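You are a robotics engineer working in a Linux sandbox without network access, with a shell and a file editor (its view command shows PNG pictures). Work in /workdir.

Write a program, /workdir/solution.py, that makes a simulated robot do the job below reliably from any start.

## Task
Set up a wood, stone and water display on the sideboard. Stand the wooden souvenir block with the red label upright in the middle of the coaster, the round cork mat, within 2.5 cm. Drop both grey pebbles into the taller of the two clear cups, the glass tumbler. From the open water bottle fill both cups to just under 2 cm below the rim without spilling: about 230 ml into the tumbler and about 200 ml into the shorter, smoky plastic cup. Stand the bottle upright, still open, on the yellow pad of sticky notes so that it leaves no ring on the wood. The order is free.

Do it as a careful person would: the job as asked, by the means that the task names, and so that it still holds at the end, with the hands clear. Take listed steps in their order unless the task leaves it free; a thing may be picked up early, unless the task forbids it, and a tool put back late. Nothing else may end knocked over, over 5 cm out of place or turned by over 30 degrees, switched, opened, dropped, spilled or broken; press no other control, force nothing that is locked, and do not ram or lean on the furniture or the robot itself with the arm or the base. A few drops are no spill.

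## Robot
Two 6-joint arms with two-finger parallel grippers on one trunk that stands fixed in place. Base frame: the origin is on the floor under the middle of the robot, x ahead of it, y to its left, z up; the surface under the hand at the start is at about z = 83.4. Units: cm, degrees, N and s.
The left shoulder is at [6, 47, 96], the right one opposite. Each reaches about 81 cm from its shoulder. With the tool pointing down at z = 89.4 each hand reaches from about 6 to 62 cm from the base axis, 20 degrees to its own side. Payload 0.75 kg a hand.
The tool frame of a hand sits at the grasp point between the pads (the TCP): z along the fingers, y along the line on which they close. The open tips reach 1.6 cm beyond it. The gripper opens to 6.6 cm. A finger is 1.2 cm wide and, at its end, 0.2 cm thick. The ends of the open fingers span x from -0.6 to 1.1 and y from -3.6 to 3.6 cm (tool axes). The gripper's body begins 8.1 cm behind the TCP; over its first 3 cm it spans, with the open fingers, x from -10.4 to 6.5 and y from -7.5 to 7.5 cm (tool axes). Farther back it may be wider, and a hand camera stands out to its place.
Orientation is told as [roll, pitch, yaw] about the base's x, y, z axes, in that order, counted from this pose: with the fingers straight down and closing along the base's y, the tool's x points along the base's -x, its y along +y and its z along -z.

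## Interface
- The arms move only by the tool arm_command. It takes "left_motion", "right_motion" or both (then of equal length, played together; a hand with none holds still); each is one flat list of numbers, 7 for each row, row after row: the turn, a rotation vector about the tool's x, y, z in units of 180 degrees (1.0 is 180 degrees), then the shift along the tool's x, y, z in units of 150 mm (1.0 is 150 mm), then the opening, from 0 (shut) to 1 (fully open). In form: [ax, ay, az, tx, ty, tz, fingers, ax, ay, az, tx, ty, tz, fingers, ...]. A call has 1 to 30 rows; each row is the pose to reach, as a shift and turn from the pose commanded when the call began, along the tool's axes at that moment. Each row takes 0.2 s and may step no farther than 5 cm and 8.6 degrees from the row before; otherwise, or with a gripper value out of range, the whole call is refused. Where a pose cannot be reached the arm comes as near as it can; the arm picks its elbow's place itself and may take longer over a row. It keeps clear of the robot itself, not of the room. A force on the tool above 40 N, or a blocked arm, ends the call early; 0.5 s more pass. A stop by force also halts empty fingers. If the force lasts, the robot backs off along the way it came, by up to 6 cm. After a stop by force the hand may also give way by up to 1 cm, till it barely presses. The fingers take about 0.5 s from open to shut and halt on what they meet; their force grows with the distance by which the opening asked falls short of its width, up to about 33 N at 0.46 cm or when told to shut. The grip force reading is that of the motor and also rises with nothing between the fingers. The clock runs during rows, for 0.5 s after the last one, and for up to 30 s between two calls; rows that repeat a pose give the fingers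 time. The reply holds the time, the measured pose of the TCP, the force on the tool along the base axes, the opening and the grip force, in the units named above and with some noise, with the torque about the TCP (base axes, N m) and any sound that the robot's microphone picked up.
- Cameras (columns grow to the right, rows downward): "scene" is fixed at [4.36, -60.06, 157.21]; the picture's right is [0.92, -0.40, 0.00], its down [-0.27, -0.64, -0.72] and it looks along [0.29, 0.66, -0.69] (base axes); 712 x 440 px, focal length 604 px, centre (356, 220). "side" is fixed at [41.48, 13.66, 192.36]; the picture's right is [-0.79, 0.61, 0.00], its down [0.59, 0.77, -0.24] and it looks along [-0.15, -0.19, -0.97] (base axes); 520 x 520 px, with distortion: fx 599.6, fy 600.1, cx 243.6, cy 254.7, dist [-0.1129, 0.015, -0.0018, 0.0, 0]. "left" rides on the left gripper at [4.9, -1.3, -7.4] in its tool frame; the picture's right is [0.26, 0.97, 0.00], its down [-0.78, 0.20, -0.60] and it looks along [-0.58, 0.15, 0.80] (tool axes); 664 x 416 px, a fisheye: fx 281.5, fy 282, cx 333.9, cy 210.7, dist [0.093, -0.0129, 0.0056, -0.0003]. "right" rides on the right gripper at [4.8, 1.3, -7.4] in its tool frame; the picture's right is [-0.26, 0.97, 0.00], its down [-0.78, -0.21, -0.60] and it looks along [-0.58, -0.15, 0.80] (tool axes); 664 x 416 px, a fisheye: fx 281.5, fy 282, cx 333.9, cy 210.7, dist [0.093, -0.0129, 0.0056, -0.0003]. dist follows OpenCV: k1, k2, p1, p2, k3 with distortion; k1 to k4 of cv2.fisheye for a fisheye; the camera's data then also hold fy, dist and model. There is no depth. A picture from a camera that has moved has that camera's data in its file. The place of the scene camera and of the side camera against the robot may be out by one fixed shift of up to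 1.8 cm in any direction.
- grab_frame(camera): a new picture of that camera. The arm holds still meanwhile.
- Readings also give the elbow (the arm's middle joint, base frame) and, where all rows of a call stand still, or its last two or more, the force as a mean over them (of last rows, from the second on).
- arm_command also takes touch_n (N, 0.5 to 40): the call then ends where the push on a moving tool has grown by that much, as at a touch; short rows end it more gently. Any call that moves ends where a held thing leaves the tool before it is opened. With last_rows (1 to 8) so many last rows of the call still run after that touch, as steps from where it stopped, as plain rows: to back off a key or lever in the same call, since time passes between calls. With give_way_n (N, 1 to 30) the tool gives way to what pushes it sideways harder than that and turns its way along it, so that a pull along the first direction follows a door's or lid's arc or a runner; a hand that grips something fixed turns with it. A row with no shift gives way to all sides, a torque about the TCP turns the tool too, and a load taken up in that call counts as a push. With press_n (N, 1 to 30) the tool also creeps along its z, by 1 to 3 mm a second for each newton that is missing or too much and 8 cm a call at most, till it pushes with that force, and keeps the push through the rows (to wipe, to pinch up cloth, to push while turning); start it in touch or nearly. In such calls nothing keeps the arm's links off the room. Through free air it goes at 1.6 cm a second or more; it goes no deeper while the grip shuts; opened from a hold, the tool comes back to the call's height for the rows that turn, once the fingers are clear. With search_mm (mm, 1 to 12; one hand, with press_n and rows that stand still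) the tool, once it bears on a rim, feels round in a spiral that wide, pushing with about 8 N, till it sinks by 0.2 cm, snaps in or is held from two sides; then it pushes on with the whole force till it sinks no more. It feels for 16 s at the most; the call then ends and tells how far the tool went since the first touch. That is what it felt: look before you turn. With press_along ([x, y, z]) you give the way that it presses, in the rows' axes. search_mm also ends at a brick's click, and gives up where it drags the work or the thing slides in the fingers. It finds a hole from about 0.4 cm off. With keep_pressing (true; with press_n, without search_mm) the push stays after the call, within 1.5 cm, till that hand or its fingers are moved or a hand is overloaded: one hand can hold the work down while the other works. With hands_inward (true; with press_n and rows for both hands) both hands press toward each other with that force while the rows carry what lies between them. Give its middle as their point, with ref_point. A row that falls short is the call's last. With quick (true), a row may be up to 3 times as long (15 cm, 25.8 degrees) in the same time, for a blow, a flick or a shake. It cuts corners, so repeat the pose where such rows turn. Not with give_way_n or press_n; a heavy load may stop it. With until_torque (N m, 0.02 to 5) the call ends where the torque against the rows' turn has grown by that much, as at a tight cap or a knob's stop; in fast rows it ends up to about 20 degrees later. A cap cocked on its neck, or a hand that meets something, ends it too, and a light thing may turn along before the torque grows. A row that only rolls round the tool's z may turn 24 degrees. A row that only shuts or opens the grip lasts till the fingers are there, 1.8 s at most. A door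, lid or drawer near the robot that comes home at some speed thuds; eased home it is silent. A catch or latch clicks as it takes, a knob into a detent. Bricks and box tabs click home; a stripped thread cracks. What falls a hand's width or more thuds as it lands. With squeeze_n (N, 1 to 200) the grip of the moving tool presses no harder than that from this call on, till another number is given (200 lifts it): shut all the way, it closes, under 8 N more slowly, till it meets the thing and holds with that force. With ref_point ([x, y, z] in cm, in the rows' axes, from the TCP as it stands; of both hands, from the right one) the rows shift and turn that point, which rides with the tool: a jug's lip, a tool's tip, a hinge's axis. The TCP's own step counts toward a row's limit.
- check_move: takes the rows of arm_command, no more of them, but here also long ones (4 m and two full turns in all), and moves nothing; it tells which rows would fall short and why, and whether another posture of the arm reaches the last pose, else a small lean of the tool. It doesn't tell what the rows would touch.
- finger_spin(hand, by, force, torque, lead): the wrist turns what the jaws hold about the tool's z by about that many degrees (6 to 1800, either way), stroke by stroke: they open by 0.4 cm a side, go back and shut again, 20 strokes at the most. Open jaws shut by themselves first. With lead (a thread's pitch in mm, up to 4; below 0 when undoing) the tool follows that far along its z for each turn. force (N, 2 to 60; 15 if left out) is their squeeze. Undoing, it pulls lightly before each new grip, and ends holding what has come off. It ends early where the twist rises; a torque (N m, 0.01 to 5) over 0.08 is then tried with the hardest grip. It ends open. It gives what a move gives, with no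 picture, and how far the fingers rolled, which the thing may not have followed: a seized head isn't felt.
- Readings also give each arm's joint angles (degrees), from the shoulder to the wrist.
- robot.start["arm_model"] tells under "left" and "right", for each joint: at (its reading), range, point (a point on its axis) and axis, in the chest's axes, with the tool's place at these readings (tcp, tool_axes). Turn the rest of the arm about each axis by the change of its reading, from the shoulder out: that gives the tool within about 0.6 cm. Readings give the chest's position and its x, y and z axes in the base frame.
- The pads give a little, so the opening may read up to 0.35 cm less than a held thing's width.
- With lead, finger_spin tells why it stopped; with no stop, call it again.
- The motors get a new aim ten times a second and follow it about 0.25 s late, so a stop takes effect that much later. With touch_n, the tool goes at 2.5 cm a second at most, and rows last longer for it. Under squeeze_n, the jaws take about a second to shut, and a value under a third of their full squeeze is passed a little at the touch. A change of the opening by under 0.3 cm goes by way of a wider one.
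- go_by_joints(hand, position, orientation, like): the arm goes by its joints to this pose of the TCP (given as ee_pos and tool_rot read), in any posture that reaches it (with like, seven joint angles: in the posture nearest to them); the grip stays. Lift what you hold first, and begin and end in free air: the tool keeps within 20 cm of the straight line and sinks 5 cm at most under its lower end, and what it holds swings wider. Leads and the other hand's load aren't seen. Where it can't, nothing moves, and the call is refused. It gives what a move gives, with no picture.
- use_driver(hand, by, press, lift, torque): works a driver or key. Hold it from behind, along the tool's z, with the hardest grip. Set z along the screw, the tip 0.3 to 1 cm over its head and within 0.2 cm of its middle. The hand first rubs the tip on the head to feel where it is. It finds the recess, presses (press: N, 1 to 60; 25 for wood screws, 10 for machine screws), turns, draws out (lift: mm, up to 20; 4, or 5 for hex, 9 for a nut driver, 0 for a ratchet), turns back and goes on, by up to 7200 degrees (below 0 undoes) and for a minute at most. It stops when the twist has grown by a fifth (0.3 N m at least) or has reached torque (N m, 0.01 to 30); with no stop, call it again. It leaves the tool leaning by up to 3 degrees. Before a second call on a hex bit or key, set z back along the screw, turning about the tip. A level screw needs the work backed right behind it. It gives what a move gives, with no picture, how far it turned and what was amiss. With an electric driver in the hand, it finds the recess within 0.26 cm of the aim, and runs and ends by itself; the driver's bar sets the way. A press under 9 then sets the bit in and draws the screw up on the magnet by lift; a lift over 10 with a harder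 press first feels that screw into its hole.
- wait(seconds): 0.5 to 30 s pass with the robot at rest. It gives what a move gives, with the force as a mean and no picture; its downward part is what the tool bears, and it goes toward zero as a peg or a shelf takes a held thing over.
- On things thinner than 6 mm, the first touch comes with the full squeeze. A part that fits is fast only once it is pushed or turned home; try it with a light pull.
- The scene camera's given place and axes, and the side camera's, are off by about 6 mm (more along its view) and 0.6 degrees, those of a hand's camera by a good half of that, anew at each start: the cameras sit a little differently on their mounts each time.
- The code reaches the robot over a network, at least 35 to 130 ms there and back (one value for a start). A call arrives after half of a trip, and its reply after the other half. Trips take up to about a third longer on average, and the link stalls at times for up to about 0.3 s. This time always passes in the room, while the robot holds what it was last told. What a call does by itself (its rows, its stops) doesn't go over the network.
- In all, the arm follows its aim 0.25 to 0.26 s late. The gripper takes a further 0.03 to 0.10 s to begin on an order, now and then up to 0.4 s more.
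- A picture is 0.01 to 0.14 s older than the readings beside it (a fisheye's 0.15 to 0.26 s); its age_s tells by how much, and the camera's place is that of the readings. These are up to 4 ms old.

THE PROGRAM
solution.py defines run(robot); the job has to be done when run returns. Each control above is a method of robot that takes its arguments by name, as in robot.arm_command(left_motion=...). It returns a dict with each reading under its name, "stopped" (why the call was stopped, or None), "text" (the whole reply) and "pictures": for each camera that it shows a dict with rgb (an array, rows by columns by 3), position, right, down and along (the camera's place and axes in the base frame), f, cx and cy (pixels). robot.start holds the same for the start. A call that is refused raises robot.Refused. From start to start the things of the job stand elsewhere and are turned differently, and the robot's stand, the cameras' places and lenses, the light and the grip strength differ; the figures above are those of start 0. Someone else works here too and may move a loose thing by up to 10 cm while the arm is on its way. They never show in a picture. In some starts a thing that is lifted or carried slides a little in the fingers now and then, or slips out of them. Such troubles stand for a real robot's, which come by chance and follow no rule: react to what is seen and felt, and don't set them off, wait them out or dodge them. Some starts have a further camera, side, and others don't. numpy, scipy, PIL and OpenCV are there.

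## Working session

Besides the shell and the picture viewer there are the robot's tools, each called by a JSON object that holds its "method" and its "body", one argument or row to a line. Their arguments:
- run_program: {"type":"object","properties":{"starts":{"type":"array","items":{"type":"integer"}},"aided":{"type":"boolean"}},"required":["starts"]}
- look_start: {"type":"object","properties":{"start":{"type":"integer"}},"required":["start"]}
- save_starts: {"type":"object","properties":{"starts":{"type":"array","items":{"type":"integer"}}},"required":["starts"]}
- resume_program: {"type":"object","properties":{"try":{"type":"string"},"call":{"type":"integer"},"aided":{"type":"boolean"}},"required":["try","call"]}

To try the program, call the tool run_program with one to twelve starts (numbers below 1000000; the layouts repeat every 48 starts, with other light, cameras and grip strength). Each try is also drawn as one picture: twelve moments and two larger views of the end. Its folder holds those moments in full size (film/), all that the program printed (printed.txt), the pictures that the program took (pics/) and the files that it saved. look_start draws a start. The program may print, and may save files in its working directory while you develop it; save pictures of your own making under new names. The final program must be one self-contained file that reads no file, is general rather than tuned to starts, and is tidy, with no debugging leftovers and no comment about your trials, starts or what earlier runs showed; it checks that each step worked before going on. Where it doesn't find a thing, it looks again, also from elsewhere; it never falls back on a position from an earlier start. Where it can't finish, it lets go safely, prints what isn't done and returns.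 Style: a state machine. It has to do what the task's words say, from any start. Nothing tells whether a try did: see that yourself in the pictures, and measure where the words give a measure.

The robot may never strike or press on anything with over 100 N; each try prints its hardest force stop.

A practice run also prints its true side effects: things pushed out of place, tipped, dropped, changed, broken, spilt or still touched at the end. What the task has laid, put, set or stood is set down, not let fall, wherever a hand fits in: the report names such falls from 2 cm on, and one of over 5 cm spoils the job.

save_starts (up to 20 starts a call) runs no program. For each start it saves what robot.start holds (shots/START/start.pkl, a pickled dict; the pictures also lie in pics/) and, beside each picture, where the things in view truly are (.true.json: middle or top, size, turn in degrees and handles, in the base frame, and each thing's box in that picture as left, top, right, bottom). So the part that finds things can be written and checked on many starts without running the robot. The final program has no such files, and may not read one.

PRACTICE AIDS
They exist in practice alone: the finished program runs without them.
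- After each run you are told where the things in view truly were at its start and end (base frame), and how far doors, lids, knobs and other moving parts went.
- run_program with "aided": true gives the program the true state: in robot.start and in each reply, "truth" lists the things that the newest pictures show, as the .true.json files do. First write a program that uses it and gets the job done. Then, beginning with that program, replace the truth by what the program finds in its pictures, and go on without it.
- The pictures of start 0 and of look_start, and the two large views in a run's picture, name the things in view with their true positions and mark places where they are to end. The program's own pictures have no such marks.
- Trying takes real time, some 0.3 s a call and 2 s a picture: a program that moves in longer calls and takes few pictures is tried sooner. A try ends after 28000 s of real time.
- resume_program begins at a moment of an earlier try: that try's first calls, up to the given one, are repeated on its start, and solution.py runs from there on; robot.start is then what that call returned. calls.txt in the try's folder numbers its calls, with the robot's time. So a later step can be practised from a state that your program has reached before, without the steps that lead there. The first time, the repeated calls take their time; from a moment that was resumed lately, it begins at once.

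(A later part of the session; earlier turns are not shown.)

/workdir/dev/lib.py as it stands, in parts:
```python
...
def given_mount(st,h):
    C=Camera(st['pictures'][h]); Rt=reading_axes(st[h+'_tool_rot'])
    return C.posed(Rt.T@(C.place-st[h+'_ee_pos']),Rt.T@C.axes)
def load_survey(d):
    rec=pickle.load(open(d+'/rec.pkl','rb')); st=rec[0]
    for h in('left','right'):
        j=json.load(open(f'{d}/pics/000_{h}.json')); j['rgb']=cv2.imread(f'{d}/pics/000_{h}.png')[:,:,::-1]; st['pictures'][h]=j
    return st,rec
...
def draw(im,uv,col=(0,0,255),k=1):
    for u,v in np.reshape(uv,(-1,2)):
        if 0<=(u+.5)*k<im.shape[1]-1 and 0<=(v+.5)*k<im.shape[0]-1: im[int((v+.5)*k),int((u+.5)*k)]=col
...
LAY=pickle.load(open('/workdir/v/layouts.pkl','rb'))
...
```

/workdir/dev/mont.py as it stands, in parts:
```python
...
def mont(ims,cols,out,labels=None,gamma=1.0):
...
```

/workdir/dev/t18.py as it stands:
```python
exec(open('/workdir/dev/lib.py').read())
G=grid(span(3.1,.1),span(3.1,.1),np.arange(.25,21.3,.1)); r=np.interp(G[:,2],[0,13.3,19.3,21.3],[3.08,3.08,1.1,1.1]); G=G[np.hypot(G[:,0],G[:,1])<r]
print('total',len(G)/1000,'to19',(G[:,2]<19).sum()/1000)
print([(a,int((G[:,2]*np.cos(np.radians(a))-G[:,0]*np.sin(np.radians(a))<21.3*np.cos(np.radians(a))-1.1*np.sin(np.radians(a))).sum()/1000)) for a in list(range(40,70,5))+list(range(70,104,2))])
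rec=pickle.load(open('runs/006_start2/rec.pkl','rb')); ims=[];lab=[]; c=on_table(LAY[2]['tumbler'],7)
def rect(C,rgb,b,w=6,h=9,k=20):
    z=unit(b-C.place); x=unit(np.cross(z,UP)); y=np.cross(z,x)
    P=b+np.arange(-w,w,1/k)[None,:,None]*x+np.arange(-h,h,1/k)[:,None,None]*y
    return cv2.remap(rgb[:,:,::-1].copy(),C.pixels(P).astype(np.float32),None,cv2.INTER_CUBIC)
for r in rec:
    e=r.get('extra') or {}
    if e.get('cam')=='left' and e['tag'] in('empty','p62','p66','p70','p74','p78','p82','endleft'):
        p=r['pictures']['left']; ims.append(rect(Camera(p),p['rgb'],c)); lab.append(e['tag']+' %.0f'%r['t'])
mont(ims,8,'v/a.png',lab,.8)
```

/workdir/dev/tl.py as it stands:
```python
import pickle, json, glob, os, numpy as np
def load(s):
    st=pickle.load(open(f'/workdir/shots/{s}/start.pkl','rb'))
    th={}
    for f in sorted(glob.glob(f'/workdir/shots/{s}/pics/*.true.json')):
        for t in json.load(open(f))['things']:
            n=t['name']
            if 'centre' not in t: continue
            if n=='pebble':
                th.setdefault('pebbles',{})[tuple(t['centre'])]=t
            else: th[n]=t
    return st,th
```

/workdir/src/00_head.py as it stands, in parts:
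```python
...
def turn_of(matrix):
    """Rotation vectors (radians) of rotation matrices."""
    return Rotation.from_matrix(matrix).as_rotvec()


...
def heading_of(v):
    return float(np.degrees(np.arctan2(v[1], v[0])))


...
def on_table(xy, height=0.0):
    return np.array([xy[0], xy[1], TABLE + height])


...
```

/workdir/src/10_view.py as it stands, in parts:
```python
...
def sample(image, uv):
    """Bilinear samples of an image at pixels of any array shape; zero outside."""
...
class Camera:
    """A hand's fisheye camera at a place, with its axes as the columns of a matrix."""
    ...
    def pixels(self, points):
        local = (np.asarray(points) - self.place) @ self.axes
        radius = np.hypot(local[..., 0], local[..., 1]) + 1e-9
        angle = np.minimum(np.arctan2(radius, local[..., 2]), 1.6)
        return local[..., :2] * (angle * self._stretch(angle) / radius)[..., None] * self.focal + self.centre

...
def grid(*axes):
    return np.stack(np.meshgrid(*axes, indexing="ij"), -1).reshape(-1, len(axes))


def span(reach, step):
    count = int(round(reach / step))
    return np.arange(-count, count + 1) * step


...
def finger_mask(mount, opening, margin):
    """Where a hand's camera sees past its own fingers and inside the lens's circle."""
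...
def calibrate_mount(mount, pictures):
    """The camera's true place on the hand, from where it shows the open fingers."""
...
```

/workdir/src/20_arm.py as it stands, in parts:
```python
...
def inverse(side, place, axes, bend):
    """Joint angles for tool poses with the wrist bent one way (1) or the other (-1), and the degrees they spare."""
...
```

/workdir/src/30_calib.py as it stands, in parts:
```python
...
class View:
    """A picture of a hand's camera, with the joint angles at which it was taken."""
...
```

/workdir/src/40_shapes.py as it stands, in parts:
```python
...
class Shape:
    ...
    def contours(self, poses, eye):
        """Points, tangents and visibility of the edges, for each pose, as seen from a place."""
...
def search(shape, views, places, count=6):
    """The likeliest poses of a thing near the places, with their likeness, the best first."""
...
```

```bash
cd /workdir && sed -i "s/lab.append(e\['tag'\]+' %.0f'%r\['t'\])/lab.append(e['tag'])/" dev/t18.py && rm -f v/a.png && python dev/t18.py && cat dev/mont.py && cat runs/006_start2/printed.txt | cut -c1-260 | head -70
```

```text
total 484.355 to19 475.652
[(40, 480), (45, 480), (50, 479), (55, 477), (60, 474), (65, 466), (70, 448), (72, 438), (74, 424), (76, 406), (78, 380), (80, 345), (82, 304), (84, 259), (86, 214), (88, 169), (90, 130), (92, 85), (94, 49), (96, 23), (98, 10), (100, 3), (102, 0)]
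import sys,cv2,numpy as np
def mont(ims,cols,out,labels=None,gamma=1.0):
    h=max(i.shape[0] for i in ims); w=max(i.shape[1] for i in ims)
    rows=(len(ims)+cols-1)//cols
    M=np.zeros((rows*h,cols*w,3),np.uint8)
    for k,i in enumerate(ims):
        if i.ndim==2: i=cv2.cvtColor(i,cv2.COLOR_GRAY2BGR)
        if gamma!=1: i=(255*(i/255.)**gamma).astype(np.uint8)
        i=np.ascontiguousarray(i).copy()
        if labels: cv2.putText(i,str(labels[k]),(3,14),0,.45,(0,255,255),1)
        M[k//cols*h:k//cols*h+i.shape[0],k%cols*w:k%cols*w+i.shape[1]]=i
    cv2.imwrite(out,M)
if __name__=='__main__':
    out,cols,g=sys.argv[1],int(sys.argv[2]),float(sys.argv[3])
    fs=sys.argv[4:]
    mont([cv2.imread(f) for f in fs],cols,out,[f.split('/')[-1] for f in fs],g)
pre t 4.8 p [ 34.68 -34.27  99.82] err [ 0.07  0.08 -0.58] rot err [-0.5  1.3  0.2] F [11.2, 7.0, -2.3] T [-0.16, 0.41, -0.02] w 6.61 0.1 q [23.4, -28.8, 0.0, 164.3, -1.3, -34.0, 1.0]
cone t 7.8 p [ 40.95 -31.16  99.99] err [-0.25 -0.08 -0.64] rot err [-0.6  1.  -0.2] F [-7.1, -2.0, 3.0] T [-0.16, 0.4, -0.07] w 6.61 0.1 q [24.8, -11.8, 0.0, 152.5, 1.3, -40.9, -1.3]
down t 11.4 p [ 40.89 -31.3   94.28] err [ 0.03  0.11 -0.08] rot err [-0.2 -0.2  0.1] F [2.5, 2.7, 9.2] T [-0.16, 0.4, -0.12] w 6.61 0.1 q [24.2, 3.1, 0.0, 155.4, 0.0, -58.6, 0.0]
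[{'name': 'water bottle', 'centre': [41.0, -31.5, 94.1], 'size': [6.4, 6.4, 21.3], 'yaw': 73.0, 'tilt': 0, 'foot_top_z': [83.4, 104.7]}]
shut t 12.9 p [ 40.85 -31.25  94.26] err [-0.01  0.16 -0.1 ] rot err [-0.2 -0.2  0.3] F [4.1, 2.3, 0.6] T [0.07, -0.19, 0.16] w 5.87 32.9 q [24.2, 3.1, 0.0, 155.4, -0.2, -58.6, 0.1]
[{'name': 'water bottle', 'centre': [41.0, -31.6, 94.1], 'size': [6.4, 6.4, 21.3], 'yaw': 73.0, 'tilt': 0, 'foot_top_z': [83.4, 104.8]}]
lift t 14.7 p [ 40.46 -31.59  98.15] err [-0.4  -0.18 -2.21] rot err [-1.5  3.2  0.1] F [-0.7, 2.5, -20.0] T [0.2, -0.35, -0.06] w 5.86 32.1 q [24.0, -11.2, 0.0, 153.6, -0.4, -38.8, 0.5]
[{'name': 'water bottle', 'centre': [40.6, -31.9, 98.0], 'size': [6.4, 6.4, 21.3], 'yaw': 73.0, 'tilt': 2, 'foot_top_z': [87.2, 108.8]}]
left t 19.8 p [ 23.05   3.53 101.47] err [ 0.05  0.53 -0.53] rot err [ 1.4 -0.2  0.2] F [-4.9, 12.5, -2.6] T [0.34, 0.26, -0.03] w 6.6 0.0 q [68.6, 3.6, 0.0, 99.2, 0.0, 48.5, -1.5]
[ 41.07685207  -5.59568859 154.70303178   6.06870262 -49.33464063
  -3.0713828 ]
0 t 21.8 p [ 35.64 -23.36  96.79] err [-0.06 -0.13 -0.47] rot err [-0.4  1.  -0.1] F [1.8, 0.9, 5.4] T [-0.16, 0.19, 0.02] w 5.86 32.1 q [40.9, -5.5, 0.0, 154.8, 6.0, -48.3, -2.8]
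[ 43.13799897  -5.96739811 154.47529757  13.20815513 -49.68305061
 -27.14809584]
20 t 23.4 p [ 35.85 -23.83  96.62] err [-0.16 -0.18 -0.98] rot err [-0.9  1.7 -0.1] F [-0.1, -1.6, -0.8] T [-0.14, 0.34, 0.04] w 5.86 32.6 q [43.1, -5.3, 0.0, 154.9, 13.4, -48.8, -27.0]
[ 46.41960874  -1.41455173 154.82720854  19.65293162 -56.84494105
 -49.10467585]
40 t 24.9 p [ 35.98 -23.75  96.03] err [-0.02 -0.11 -0.56] rot err [-0.2  1.2 -0.4] F [1.5, 0.1, 5.3] T [-0.16, 0.42, 0.15] w 5.86 32.7 q [46.5, -1.0, 0.0, 154.9, 20.2, -56.1, -48.9]
[ 48.71726898   2.77422456 154.9064899   22.60046262 -62.51680189
 -58.82572153]
50 t 26.0 p [ 35.75 -23.4   95.09] err [-0.05 -0.03 -0.52] rot err [-0.   1.3  0. ] F [1.4, 2.9, 5.9] T [-0.09, 0.53, -0.07] w 5.87 32.7 q [48.6, 3.1, 0.0, 155.0, 22.6, -61.7, -58.1]
52 t 29.9 p [ 35.86 -23.5   95.68] err [-0.15 -0.09 -0.8 ] rot err [-0.4  1.5 -0.2] F [-1.4, -0.1, 2.9] T [-0.06, 0.5, -0.03] w 5.87 32.7 q [48.8, 3.3, 0.0, 155.0, 22.9, -63.9, -60.3]
[]
[{'name': 'water bottle', 'centre': [36.1, -24.0, 95.6], 'size': [6.4, 6.4, 21.3], 'yaw': 72.0, 'tilt': 52, 'foot_top_z': [85.4, 105.7]}] [{'name': 'tumbler', 'centre': [30.2, -15.6, 88.0], 'size': [8.0, 7.8, 9.2], 'yaw': 93.0, 'tilt': 0, 'foot_top_z': [83.4, 
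54 t 32.2 p [ 36.01 -23.6   95.41] err [-0.16 -0.01 -0.65] rot err [-0.3  1.4 -0.1] F [-0.9, 0.4, 5.7] T [-0.12, 0.46, 0.12] w 5.87 32.8 q [48.2, 4.2, 0.0, 155.1, 22.0, -64.9, -61.9]
[]
[{'name': 'water bottle', 'centre': [36.3, -24.1, 95.3], 'size': [6.4, 6.4, 21.3], 'yaw': 71.0, 'tilt': 54, 'foot_top_z': [85.4, 105.3]}] [{'name': 'tumbler', 'centre': [30.2, -15.6, 88.0], 'size': [8.0, 7.8, 9.2], 'yaw': 93.0, 'tilt': 0, 'foot_top_z': [83.4, 
56 t 34.6 p [ 36.23 -23.84  94.99] err [-0.06 -0.04 -0.66] rot err [-0.1  1.3 -0.2] F [-0.2, 1.4, 3.4] T [0.04, 0.33, 0.01] w 5.87 32.4 q [47.4, 5.6, 0.0, 155.1, 21.2, -66.3, -63.0]
[]
[{'name': 'water bottle', 'centre': [36.5, -24.3, 95.0], 'size': [6.4, 6.4, 21.3], 'yaw': 70.0, 'tilt': 56, 'foot_top_z': [85.2, 104.7]}] [{'name': 'tumbler', 'centre': [30.2, -15.6, 88.0], 'size': [8.0, 7.8, 9.2], 'yaw': 93.0, 'tilt': 0, 'foot_top_z': [83.4, 
58 t 36.9 p [ 36.26 -23.93  94.76] err [-0.08  0.01 -0.56] rot err [ 0.   1.3 -0.2] F [0.6, 1.1, 5.8] T [-0.1, 0.51, -0.01] w 5.87 32.5 q [47.4, 6.5, 0.0, 155.2, 21.3, -67.5, -64.8]
[]
[{'name': 'water bottle', 'centre': [36.6, -24.4, 94.7], 'size': [6.4, 6.4, 21.3], 'yaw': 68.0, 'tilt': 58, 'foot_top_z': [85.2, 104.2]}] [{'name': 'tumbler', 'centre': [30.2, -15.6, 88.0], 'size': [8.0, 7.8, 9.2], 'yaw': 93.0, 'tilt': 0, 'foot_top_z': [83.4, 
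60 t 39.2 p [ 36.38 -24.15  94.44] err [-0.05 -0.05 -0.53] rot err [-0.2  1.6 -0.1] F [3.3, 1.3, 4.9] T [-0.13, 0.49, 0.13] w 5.87 32.9 q [46.8, 7.3, 0.0, 155.3, 20.6, -68.1, -66.5]
[]
[{'name': 'water bottle', 'centre': [36.7, -24.7, 94.4], 'size': [6.4, 6.4, 21.3], 'yaw': 67.0, 'tilt': 60, 'foot_top_z': [85.2, 103.6]}] [{'name': 'tumbler', 'centre': [30.2, -15.6, 88.0], 'size': [8.0, 7.8, 9.2], 'yaw': 93.0, 'tilt': 0, 'foot_top_z': [83.4, 
62 t 41.7 p [ 36.46 -24.24  94.05] err [-0.03 -0.04 -0.58] rot err [-0.2  1.2 -0.3] F [1.2, 1.8, 5.5] T [-0.03, 0.52, -0.07] w 5.87 33.1 q [46.8, 9.2, 0.0, 155.4, 20.5, -70.7, -67.9]
[]
[{'name': 'water bottle', 'centre': [36.7, -24.8, 94.0], 'size': [6.4, 6.4, 21.3], 'yaw': 65.0, 'tilt': 62, 'foot_top_z': [85.1, 103.0]}] [{'name': 'tumbler', 'centre': [30.2, -15.6, 88.0], 'size': [8.0, 7.8, 9.2], 'yaw': 93.0, 'tilt': 0, 'foot_top_z': [83.4, 
64 t 44.1 p [ 36.54 -24.41  93.83] err [-0.01 -0.11 -0.52] rot err [-0.3  1.1 -0.1] F [3.3, 0.8, -0.6] T [0.23, -0.18, 0.09] w 5.87 32.7 q [46.3, 10.1, 0.0, 155.5, 19.9, -71.8, -69.4]
[]
[{'name': 'water bottle', 'centre': [36.8, -24.9, 93.8], 'size': [6.4, 6.4, 21.3], 'yaw': 64.0, 'tilt': 64, 'foot_top_z': [85.1, 102.5]}] [{'name': 'tumbler', 'centre': [30.2, -15.6, 88.0], 'size': [8.0, 7.8, 9.2], 'yaw': 93.0, 'tilt': 0, 'foot_top_z': [83.4, 
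66 t 46.4 p [ 36.55 -24.5   93.37] err [-0.06 -0.13 -0.65] rot err [-0.2  1.4 -0.2] F [1.5, -0.1, 5.2] T [-0.14, 0.51, 0.05] w 5.87 32.7 q [46.3, 11.6, 0.0, 155.5, 20.0, -73.4, -70.6]
[]
[{'name': 'water bottle', 'centre': [36.8, -25.0, 93.4], 'size': [6.4, 6.4, 21.3], 'yaw': 62.0, 'tilt': 66, 'foot_top_z': [84.9, 101.8]}] [{'name': 'tumbler', 'centre': [30.2, -15.6, 88.0], 'size': [8.0, 7.8, 9.2], 'yaw': 93.0, 'tilt': 0, 'foot_top_z': [83.4, 
68 t 48.8 p [ 36.54 -24.59  93.1 ] err [-0.16 -0.17 -0.67] rot err [-0.3  1.5 -0.3] F [1.2, -0.9, 5.4] T [-0.13, 0.48, 0.1] w 5.87 32.5 q [46.3, 12.7, 0.0, 155.6, 20.1, -74.6, -72.4]
[]
[{'name': 'water bottle', 'centre': [36.8, -25.1, 93.1], 'size': [6.4, 6.4, 21.3], 'yaw': 60.0, 'tilt': 68, 'foot_top_z': [84.9, 101.2]}] [{'name': 'tumbler', 'centre': [30.2, -15.6, 88.0], 'size': [8.0, 7.8, 9.2], 'yaw': 93.0, 'tilt': 0, 'foot_top_z': [83.4, 
70 t 51.1 p [ 36.59 -24.66  92.83] err [-0.23 -0.19 -0.7 ] rot err [-0.6  1.4 -0.1] F [-3.3, 0.0, 0.5] T [0.23, -0.18, -0.12] w 5.87 32.6 q [46.0, 14.0, 0.0, 155.6, 19.5, -76.2, -74.0]
[]
[{'name': 'water bottle', 'centre': [36.9, -25.2, 92.8], 'size': [6.4, 6.4, 21.3], 'yaw': 59.0, 'tilt': 70, 'foot_top_z': [85.0, 100.7]}] [{'name': 'tumbler', 'centre': [30.2, -15.6, 88.0], 'size': [8.0, 7.8, 9.2], 'yaw': 93.0, 'tilt': 0, 'foot_top_z': [83.4, 
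72 t 53.5 p [ 36.69 -24.75  92.76] err [-0.25 -0.23 -1.16] rot err [-1.   1.8 -0. ] F [-1.2, -3.4, -2.0] T [-0.07, 0.4, 0.08] w 5.87 32.7 q [45.7, 14.0, 0.0, 155.5, 19.4, -76.0, -76.1]
[]
[{'name': 'water bottle', 'centre': [37.0, -25.3, 92.8], 'size': [6.4, 6.4, 21.3], 'yaw': 57.0, 'tilt': 72, 'foot_top_z': [85.2, 100.3]}] [{'name': 'tumbler', 'centre': [30.2, -15.6, 88.0], 'size': [8.0, 7.8, 9.2], 'yaw': 93.0, 'tilt': 0, 'foot_top_z': [83.4, 
74 t 55.9 p [ 36.69 -24.73  92.88] err [-0.34 -0.18 -1.68] rot err [-1.3  2.6  0.2] F [0.5, 1.7, -21.6] T [0.31, -0.29, 0.04] w 5.87 32.7 q [45.7, 13.5, 0.0, 155.5, 19.4, -75.3, -78.0]
[]
[{'name': 'water bottle', 'centre': [37.0, -25.3, 92.9], 'size': [6.4, 6.4, 21.3], 'yaw': 55.0, 'tilt': 74, 'foot_top_z': [85.6, 100.2]}] [{'name': 'tumbler', 'centre': [30.2, -15.6, 88.0], 'size': [8.0, 7.8, 9.2], 'yaw': 93.0, 'tilt': 0, 'foot_top_z': [83.4, 
76 t 58.2 p [ 36.84 -24.85  93.58] err [-0.3  -0.24 -1.78] rot err [-1.8  2.6 -0.1] F [2.4, 0.6, -17.4] T [0.12, 0.08, 0.01] w 5.86 32.9 q [45.7, 12.1, 0.0, 155.5, 20.1, -74.9, -81.0]
[]
[{'name': 'water bottle', 'centre': [37.1, -25.4, 93.6], 'size': [6.4, 6.4, 21.3], 'yaw': 52.0, 'tilt': 76, 'foot_top_z': [86.7, 100.5]}] [{'name': 'tumbler', 'centre': [30.2, -15.6, 88.0], 'size': [8.0, 7.8, 9.2], 'yaw': 93.0, 'tilt': 0, 'foot_top_z': [83.4, 
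78 t 60.5 p [ 36.93 -24.82  94.22] err [-0.24 -0.2  -1.72] rot err [-1.3  2.6 -0.2] F [-0.6, -0.8, -17.9] T [0.28, -0.21, 0.01] w 5.86 32.7 q [45.7, 11.1, 0.0, 155.4, 20.1, -74.7, -82.5]
[]
[{'name': 'water bottle', 'centre': [37.2, -25.4, 94.3], 'size': [6.4, 6.4, 21.3], 'yaw': 51.0, 'tilt': 78, 'foot_top_z': [87.6, 100.9]}] [{'name': 'tumbler', 'centre': [30.2, -15.6, 88.0], 'size': [8.0, 7.8, 9.2], 'yaw': 93.0, 'tilt': 0, 'foot_top_z': [83.4, 
80 t 62.9 p [ 36.95 -24.81  94.77] err [-0.21 -0.14 -1.6 ] rot err [-1.4  2.4  0. ] F [2.5, 4.1, -16.4] T [0.13, 0.16, -0.05] w 5.86 32.8 q [45.2, 10.1, 0.0, 155.4, 19.3, -74.3, -85.0]
[]
[{'name': 'water bottle', 'centre': [37.3, -25.3, 94.8], 'size': [6.4, 6.4, 21.3], 'yaw': 49.0, 'tilt': 80, 'foot_top_z': [88.5, 101.1]}] [{'name': 'tumbler', 'centre': [30.2, -15.6, 88.0], 'size': [8.0, 7.8, 9.2], 'yaw': 93.0, 'tilt': 0, 'foot_top_z': [83.4, 
82 t 65.2 p [ 37.02 -24.84  95.08] err [-0.12 -0.11 -1.6 ] rot err [-1.3  2.2  0.1] F [1.2, 4.1, -18.8] T [0.27, -0.17, -0.1] w 5.86 32.5 q [45.2, 9.6, 0.0, 155.4, 19.3, -74.3, -87.1]
[]
[{'name': 'water bottle', 'centre': [37.3, -25.3, 95.1], 'size': [6.4, 6.4, 21.3], 'yaw': 46.0, 'tilt': 82, 'foot_top_z': [89.2, 101.0]}] [{'name': 'tumbler', 'centre': [30.2, -15.6, 88.0], 'size': [8.0, 7.8, 9.2], 'yaw': 93.0, 'tilt': 0, 'foot_top_z': [83.4, 
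60 t 67.0 p [ 36.3  -24.3   94.38] err [-0.04 -0.19 -1.47] rot err [-1.5  1.5 -0.3] F [6.4, 4.2, -19.4] T [0.26, -0.34, 0.02] w 5.86 32.2 q [47.1, 5.6, 0.0, 155.4, 21.9, -64.9, -68.1]
```

View /workdir/v/a.png

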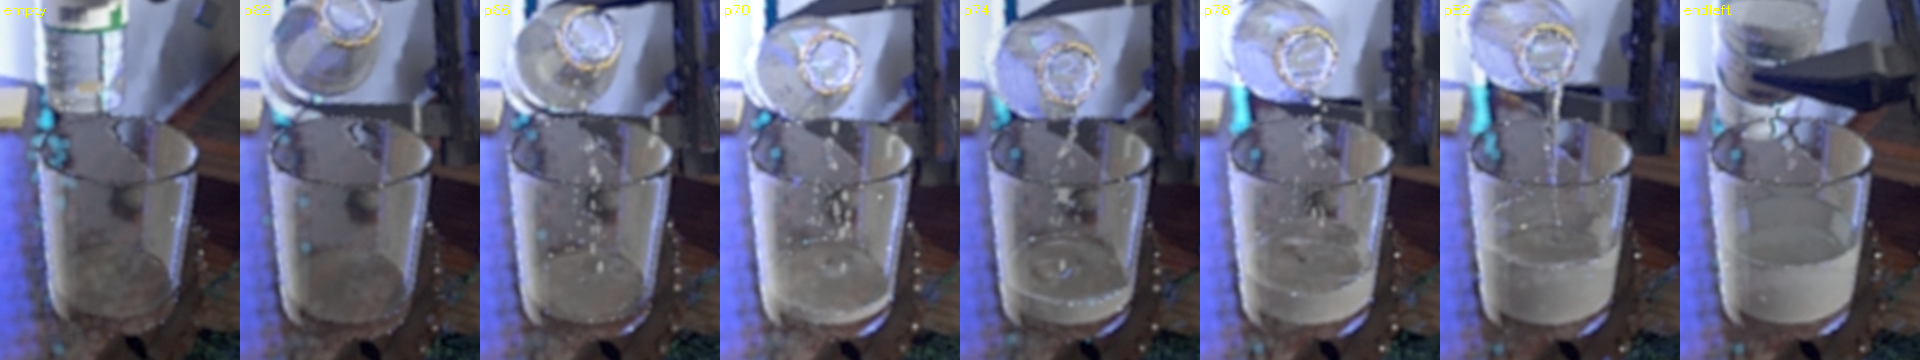

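```bash
cd /workdir && df -h . | tail -1 && cat runs/006_start2/pics/031_left.json && echo && python - <<'E'
import pickle
rec=pickle.load(open('runs/006_start2/rec.pkl','rb'))
for r in rec[3:8]:
    print(r.keys()); print(r['text'][-600:] if 'text' in r else None); print('--')
E
cat > dev/t19.py <<'E'
exec(open('/workdir/dev/lib.py').read())
d='runs/006_start2'; rec=pickle.load(open(d+'/rec.pkl','rb'))
st,_=load(2)
m=given_mount(st,'left'); V={}; T={}
for r in rec:
    if 't' in r: t=r['t']
    e=r.get('extra') or {}
    if e.get('cam')=='left':
        p=r['pictures']['left']
        if not V: c=calibrate_mount(m,[p['rgb']]); mask=finger_mask(c,6.6,4)
        C=Camera(p); Rt=C.axes@m.axes.T; tcp=C.place-Rt@m.place
        V[e['tag']]=View('left',inverse('left',tcp,Rt,1)[0],c,np.ascontiguousarray(p['rgb']),mask); T[e['tag']]=t
v=V['p52']; sh=SHAPES['tumbler']
F=search(sh,[v],LAY[2]['tumbler']+grid(span(5,.6),span(5,.6))); print(F[:3])
pose,cam=fit(sh,v,F[0][1],(.04,.5,1.,.01),10); print(pose,cam.place-v.camera.place,np.degrees(turn_of(cam.axes@v.camera.axes.T)))
ims=[]
for tag in('p52','p82'):
    v=V[tag]; im=cv2.resize(v.rgb[:,:,::-1],None,fx=4,fy=4,interpolation=cv2.INTER_CUBIC)
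    P,Tn,seen=sh.contours(pose[None],cam.place); uv=cam.pixels(P[0][seen[0]]); draw(im,uv,(0,255,0),4); u0=(uv.mean(0)*4).astype(int); ims.append(im[max(0,u0[1]-300):u0[1]+300,max(0,u0[0]-250):u0[0]+250])
# unrolled wall
H=np.arange(9.6,-.6,-.025); toward=heading_of(cam.place-on_table(pose)); A=np.radians(toward+np.arange(-75,76,2.5))
rad=lambda h:np.interp(h,[0,9.2],[3.25,3.7])
P=on_table(pose)+np.stack([rad(H)[:,None]*np.cos(A),rad(H)[:,None]*np.sin(A),H[:,None]+0*A],-1)
un=[sample(V[t].rgb[:,:,::-1].copy(),cam.pixels(P)) for t in V]
un=np.hstack(un); 
for h in range(10): cv2.putText(un,str(h),(0,int((9.6-h)*40)+4),0,.4,(0,255,255),1)
print(T)
top=np.hstack(ims); W=max(top.shape[1],un.shape[1]); pad=lambda a:np.pad(a,((0,0),(0,W-a.shape[1]),(0,0)))
mont([np.vstack([pad(top),pad(un)])],1,'v/a.png',None,.8)
E
rm -f v/a.png; python dev/t19.py
```

```text
/dev/vda        252G  2.0G   80G   3% /
{"position": [19.08, 10.06, 105.66], "right": [0.8339, 0.5405, -0.112], "down": [0.313, -0.2959, 0.9025], "along": [0.4545, -0.7876, -0.416], "f": 281.5, "cx": 333.9, "cy": 210.7, "fy": 282.0, "dist": [0.093, -0.0129, 0.0056, -0.0003], "model": "fisheye", "age_s": 0.219}
dict_keys(['stopped', 'text', 't', 'left_ee_pos', 'left_tool_rot', 'left_wrist_force', 'left_ft_torque', 'left_grip_width', 'left_finger_force', 'left_joint angles', 'left_elbow', 'right_ee_pos', 'right_tool_rot', 'right_wrist_force', 'right_ft_torque', 'right_grip_width', 'right_finger_force', 'right_joint angles', 'right_elbow', "right joints allow a turn about the tool's z of", 'chest position', 'chest axes', 'truth', 'extra', 'pictures'])
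]
left_grip_width: 6.6
left_finger_force: 0.0
left_joint angles: [-0.2, -19.3, 0.0, 90.8, 0.2, 108.8, -0.3]
left_elbow: [1.76, 46.69, 126.04]
right_ee_pos: [40.97, -31.33, 99.81]
right_tool_rot: [0.0, -79.8, 23.6]
right_wrist_force: [-8.7, -6.1, -1.2]
right_ft_torque: [0.1, -0.23, 0.03]
right_grip_width: 6.61
right_finger_force: 0.1
right_joint angles: [24.8, -11.8, 0.0, 152.6, 1.9, -40.5, -1.3]
right_elbow: [5.62, -47.37, 126.57]
right joints allow a turn about the tool's z of: [170.0, -170.0]
chest position: [-0.0, -0.01, 96.01]
chest axes: [[1.0, 0.0, 0.0], [0.0, 1.0, 0.0], [0.0, 0.0, 1.0]]
--
dict_keys(['stopped', 'text', 't', 'left_ee_pos', 'left_tool_rot', 'left_wrist_force', 'left_ft_torque', 'left_grip_width', 'left_finger_force', 'left_joint angles', 'left_elbow', 'right_ee_pos', 'right_tool_rot', 'right_wrist_force', 'right_ft_torque', 'right_grip_width', 'right_finger_force', 'right_joint angles', 'right_elbow', "right joints allow a turn about the tool's z of", 'chest position', 'chest axes', 'truth', 'extra', 'pictures'])

left_grip_width: 6.6
left_finger_force: 0.1
left_joint angles: [-0.2, -19.3, 0.0, 90.8, 0.2, 108.8, -0.3]
left_elbow: [1.76, 46.69, 126.04]
right_ee_pos: [40.95, -31.16, 99.99]
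right_tool_rot: [-2.4, -80.2, 26.4]
right_wrist_force: [-7.1, -2.0, 3.0]
right_ft_torque: [-0.16, 0.4, -0.07]
right_grip_width: 6.61
right_finger_force: 0.1
right_joint angles: [24.8, -11.8, 0.0, 152.5, 1.3, -40.9, -1.3]
right_elbow: [5.62, -47.37, 126.57]
right joints allow a turn about the tool's z of: [170.0, -170.0]
chest position: [-0.0, -0.01, 96.01]
chest axes: [[1.0, 0.0, 0.0], [0.0, 1.0, 0.0], [0.0, 0.0, 1.0]]
--
dict_keys(['stopped', 'text', 'taken', 'truth', 'extra', 'pictures'])
taken
--
dict_keys(['stopped', 'text', 't', 'left_ee_pos', 'left_tool_rot', 'left_wrist_force', 'left_ft_torque', 'left_grip_width', 'left_finger_force', 'left_joint angles', 'left_elbow', 'right_ee_pos', 'right_tool_rot', 'right_wrist_force', 'right_ft_torque', 'right_grip_width', 'right_finger_force', 'right_joint angles', 'right_elbow', "right joints allow a turn about the tool's z of", 'chest position', 'chest axes', 'truth', 'extra', 'pictures'])
02]
left_grip_width: 6.6
left_finger_force: 0.1
left_joint angles: [-0.2, -19.3, 0.0, 90.8, 0.2, 108.8, -0.3]
left_elbow: [1.76, 46.69, 126.04]
right_ee_pos: [41.27, -31.07, 95.15]
right_tool_rot: [-3.3, -81.1, 27.3]
right_wrist_force: [3.0, 1.7, 8.8]
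right_ft_torque: [-0.19, 0.4, -0.07]
right_grip_width: 6.61
right_finger_force: 0.1
right_joint angles: [24.7, 2.0, 0.0, 154.5, 0.9, -57.6, -0.9]
right_elbow: [12.43, -44.01, 125.65]
right joints allow a turn about the tool's z of: [170.0, -170.0]
chest position: [-0.0, -0.01, 96.01]
chest axes: [[1.0, 0.0, 0.0], [0.0, 1.0, 0.0], [0.0, 0.0, 1.0]]
--
dict_keys(['stopped', 'text', 't', 'left_ee_pos', 'left_tool_rot', 'left_wrist_force', 'left_ft_torque', 'left_grip_width', 'left_finger_force', 'left_joint angles', 'left_elbow', 'right_ee_pos', 'right_tool_rot', 'right_wrist_force', 'right_ft_torque', 'right_grip_width', 'right_finger_force', 'right_joint angles', 'right_elbow', "right joints allow a turn about the tool's z of", 'chest position', 'chest axes', 'truth', 'extra', 'pictures'])
06]
left_grip_width: 6.6
left_finger_force: 0.0
left_joint angles: [-0.2, -19.3, 0.0, 90.8, 0.2, 108.8, -0.3]
left_elbow: [1.76, 46.69, 126.04]
right_ee_pos: [40.9, -31.24, 94.42]
right_tool_rot: [-0.2, -80.3, 24.3]
right_wrist_force: [3.3, 2.7, 8.1]
right_ft_torque: [-0.05, 0.16, -0.06]
right_grip_width: 6.61
right_finger_force: 0.0
right_joint angles: [24.5, 2.9, 0.0, 155.3, 0.4, -58.6, -0.2]
right_elbow: [12.89, -43.72, 125.84]
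right joints allow a turn about the tool's z of: [170.0, -170.0]
chest position: [-0.0, -0.01, 96.01]
chest axes: [[1.0, 0.0, 0.0], [0.0, 1.0, 0.0], [0.0, 0.0, 1.0]]
--
[(0.5192307802041556, array([ 30.05, -14.55,   0.  ])), (0.20469813745736698, array([ 31.7 , -19.05,   0.  ])), (0.18869685779716278, array([ 33.8 , -20.25,   0.  ]))]
[ 30.1  -14.98  -0.  ] [0.04 0.16 0.01] [-1.02  1.13  0.2 ]
{'empty': 19.8, 'p52': 29.9, 'p54': 32.2, 'p56': 34.6, 'p58': 36.9, 'p60': 39.2, 'p62': 41.7, 'p64': 44.1, 'p66': 46.4, 'p68': 48.8, 'p70': 51.1, 'p72': 53.5, 'p74': 55.9, 'p76': 58.2, 'p78': 60.5, 'p80': 62.9, 'p82': 65.2, 'endleft': 68.6}
```

View /workdir/v/a.png

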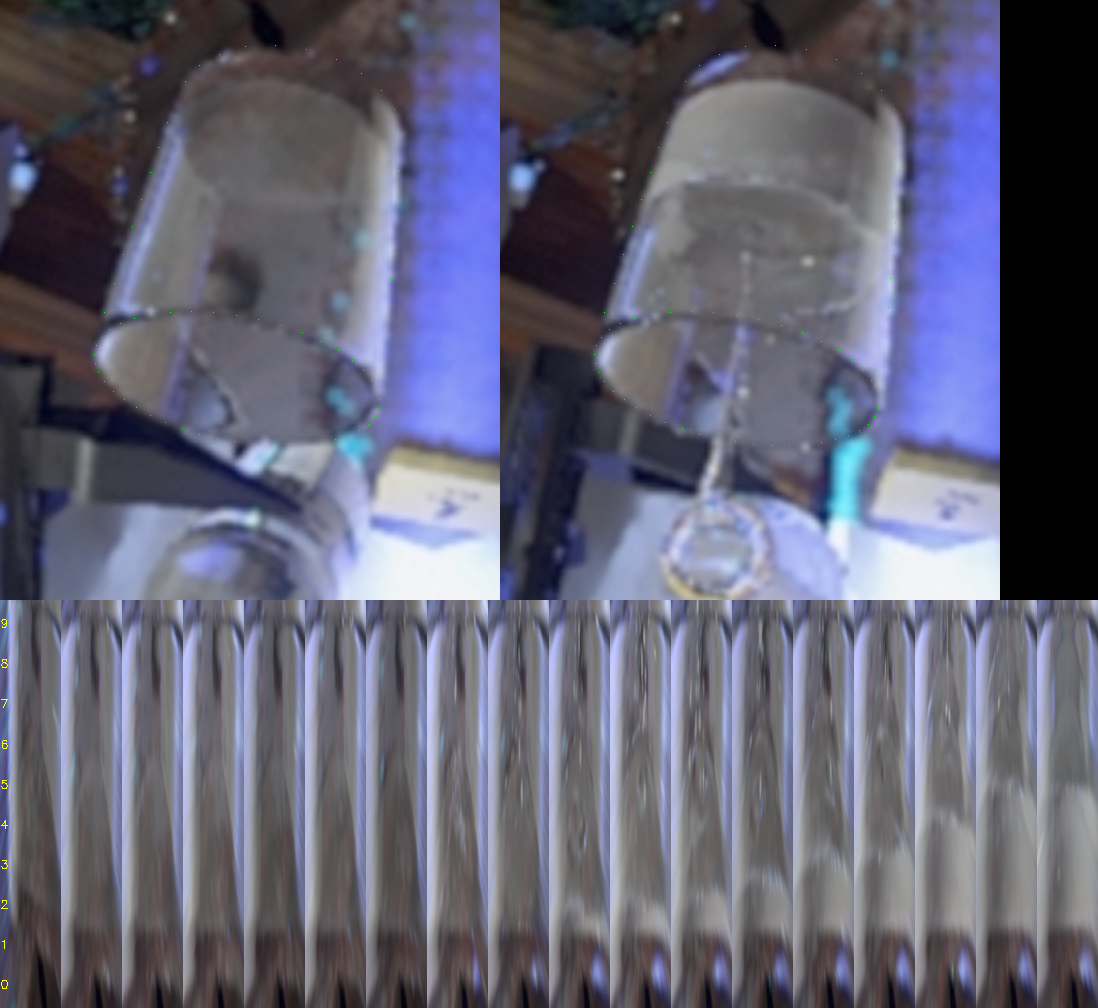

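```bash
cd /workdir && cat dev/t16.py; python - <<'E'
import pickle
rec=pickle.load(open('runs/006_start2/rec.pkl','rb'))
r=[r for r in rec if 'taken' in r][6]; print(r['taken'], r['text']); print(r['truth'])
E
cat > dev/t20.py <<'E'
exec(open('/workdir/dev/lib.py').read())
G=grid(span(3.1,.1),span(3.1,.1),np.arange(.25,21.3,.1)); r=np.interp(G[:,2],[0,13.3,19.3,21.3],[3.08,3.08,1.1,1.1]); G=G[np.hypot(G[:,0],G[:,1])<r]
A=np.arange(40,121.); tab=np.array([np.sort((G[:,2]-21.3)*np.cos(np.radians(a))-(G[:,0]-1.1)*np.sin(np.radians(a)))[np.arange(0,484)*1000] for a in A],np.float32)
T=np.array([29.9,32.2,34.6,36.9,39.2,41.7,44.1,46.4,48.8,51.1,53.5,55.9,58.2,60.5,62.9,65.2]); al=np.arange(52,84,2.)
obs={68:1.7,70:2.0,72:2.3,74:2.6,76:3.0,78:3.4,80:4.1,82:4.8}
def sim(b,k,p,V0):
    V=V0; out=[]
    for t in np.arange(28,68,.05):
        i=min(np.searchsorted(T+.5,t),15); a=al[i] if t<65.9 else 60
        V-=.05*k*max(float(sample(tab,np.array([[V,a+b-40]]))[0]),0)**p; out.append((t,V0-V))
    out=np.array(out); return np.interp(np.r_[T[8:]-.2,68],*out.T)
y=(np.r_[list(obs.values()),4.85]-1.35)*37
for p in(1,1.5,2):
  for V0 in(470,480):
    r=least_squares(lambda x:sim(x[0],x[1],p,V0)-y,[0,30],diff_step=.02,x_scale=[1,10]); r=least_squares(lambda x:sim(x[0]-10,x[1],p,V0)-y,[10,30],diff_step=.01); print(p,V0,r.x-[10,0],r.fun)
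E
python dev/t20.py
```

```text
exec(open('/workdir/dev/lib.py').read())
class H:
    def __init__(s,side,p):
        s.side=side; s.joints=inverse(side,np.array(p,float),tool_axes(0,85),1)[0]; s.bend=1; s.mount=given_mount(load(0)[0],side)
Lh,Rh=H('left',(24,36,118)),H('right',(26,-40,118))
for s in range(int(sys.argv[1]),48,2):
    t0=time.time(); P=true_places(s); o='%2d'%s
    c=block_pick(Lh,P['block'],on_table(P['coaster'],.6),Obstacles(wo(P,'block','coaster'))); o+=' blk %.1f #%d'%(c.cost,c.values[0])
    P['block']=P['coaster']
    for n in('pebble 1','pebble 2'): c=pebble_pick(Rh,P[n],Obstacles(wo(P,n))); o+=' p %.1f/%d'%(c.cost,c.values[1]); del P[n]
    o+=' d %.1f'%pebble_drop(Rh,P['tumbler'],Obstacles(wo(P,'tumbler'))).cost
    best=None; Q=wo(P,'bottle')
    for dip in(10,20):
        for bend in(1,-1):
            g=bottle_grip(dip); C=[bottle_stand('right',g,on_table(P['bottle']),Obstacles(Q),bend)]+[pour_choice('right',g,n,P[n],Obstacles(Q),bend) for n in('tumbler','cup')]+[bottle_stand('right',g,on_table(P['pad'],1),Obstacles(Q),bend)]
            t=sum(c.cost for c in C)
            if best is None or t<best[0]: best=(t,dip,bend,C,g)
    t,dip,bend,C,g=best; o+=' | dip%d b%d'%(dip,bend)+' g %.1f/%d'%(C[0].cost,np.degrees(C[0].values))+' s %.1f/%d'%(C[3].cost,np.degrees(C[3].values))
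    body=Body('right',6,np.c_[g[0]+BOTTLE_BALLS[:,:3]@g[1].T,BOTTLE_BALLS[:,3]])
    for c,n in zip(C[1:3],('tumbler','cup')):
        cen=body.centres(c.joints[1::2]); balls=np.c_[cen.reshape(-1,3),np.resize(body.radii,cen.shape[:-1]).ravel()]
        v=viewpoint(Lh,n,Q,balls,[52,45,60],[22,26,30,35,40])
        o+=' | %.1f %d,%d,%.0f v%.1f %d,%d,%d'%(c.cost,*c.values,v.cost,*v.values)
    print(o,'%.0fs'%(time.time()-t0))
 taken
[{'name': 'wooden souvenir block', 'centre': [37.5, -4.0, 89.7], 'size': [11.8, 5.0, 12.5], 'yaw': -90.0, 'tilt': 0, 'foot_top_z': [83.4, 95.9]}, {'name': 'coaster', 'top': [31.8, 14.3, 84.0], 'size': [8.0, 8.0], 'yaw': 135.0}, {'name': 'pebble', 'centre': [33.6, -25.3, 84.1], 'size': [2.8, 2.1, 1.3], 'yaw': 179.0, 'tilt': 0, 'foot_top_z': [83.4, 84.7]}, {'name': 'tumbler', 'centre': [30.2, -15.6, 88.0], 'size': [8.0, 7.8, 9.2], 'yaw': 93.0, 'tilt': 0, 'foot_top_z': [83.4, 92.6]}, {'name': 'pebble', 'centre': [50.9, -22.8, 84.1], 'size': [2.0, 2.3, 1.3], 'yaw': 171.0, 'tilt': 0, 'foot_top_z': [83.4, 84.8]}, {'name': 'water bottle', 'centre': [36.3, -24.1, 95.3], 'size': [6.4, 6.4, 21.3], 'yaw': 71.0, 'tilt': 54, 'foot_top_z': [85.4, 105.3]}, {'name': 'clear pen cup', 'centre': [47.6, -10.4, 87.2], 'size': [7.6, 7.4, 7.5], 'yaw': -127.0, 'tilt': 0, 'foot_top_z': [83.4, 91.0]}, {'name': 'sticky notes', 'centre': [52.5, -34.8, 83.9], 'size': [7.6, 7.6, 1.0], 'yaw': -63.0, 'tilt': 0, 'foot_top_z': [83.4, 84.4]}, {'name': 'coaster', 'centre': [31.8, 14.3, 83.7], 'size': [10.0, 10.0, 0.6], 'yaw': 135.0, 'tilt': 0, 'foot_top_z': [83.4, 84.0]}, {'name': 'lid', 'centre': [47.0, -43.4, 84.1], 'size': [3.2, 3.2, 1.3], 'yaw': -90.0, 'tilt': 0, 'foot_top_z': [83.4, 84.7]}, {'name': 'camera', 'centre': [48.5, 12.0, 101.1], 'size': [12.8, 11.3, 10.0], 'yaw':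 -90.0, 'tilt': 0, 'foot_top_z': [96.1, 106.1]}, {'name': 'brass trophy', 'centre': [50.0, 0.7, 93.1], 'size': [6.0, 6.0, 19.4], 'yaw': -90.0, 'tilt': 0, 'foot_top_z': [83.4, 102.8]}, {'name': 'right light bar button', 'centre': [52.2, -49.3, 95.6], 'moves': 'slides', 'axis': [1.0, 0.0, 0.0], 'now': -0.0, 'shut_open': [0.0, 0.3]}, {'name': 'keepsake chest lid', 'centre': [50.4, 16.4, 95.4], 'handles': [[42.2, 16.4, 95.4]], 'moves': 'turns', 'axis': [0.0, 1.0, 0.0], 'pivot': [57.5, 16.4, 94.6], 'now': -0.0, 'shut_open': [0.0, 92.0]}, {'name': 'keepsake chest drawer', 'centre': [48.6, 16.4, 85.7], 'handles': [[42.4, 16.4, 86.5]], 'moves': 'slides', 'axis': [-1.0, 0.0, 0.0], 'now': 0.0, 'shut_open': [0.0, 9.0]}, {'name': 'keepsake chest', 'centre': [50.7, 16.4, 89.0], 'size': [22.0, 13.5, 11.1], 'yaw': -90.0, 'tilt': 0, 'foot_top_z': [83.4, 94.5]}]
1 470 [ 2.89 10.84] [ 3.77  0.26 -1.11 -0.41 -1.33  1.24 -2.25 -2.82  4.15]
1 480 [-0.97 36.1 ] [ 5.77  1.38 -1.   -1.33 -2.94 -0.63 -3.57 -0.98  4.86]
1.5 470 [6.77 4.43] [ 4.45  0.44 -1.36 -0.85 -1.56  1.41 -1.99 -2.86  4.12]
1.5 480 [ 0.66 22.53] [ 6.27  1.68 -0.86 -1.34 -3.2  -1.09 -3.78 -1.2   5.41]
2 470 [12.42  1.11] [ 4.43  0.05 -1.77 -0.74 -0.86  2.28 -1.54 -3.31  3.43]
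2 480 [6.02 3.69] [ 7.    2.16 -0.6  -1.11 -2.77 -0.16 -2.94 -2.28  4.91]
```

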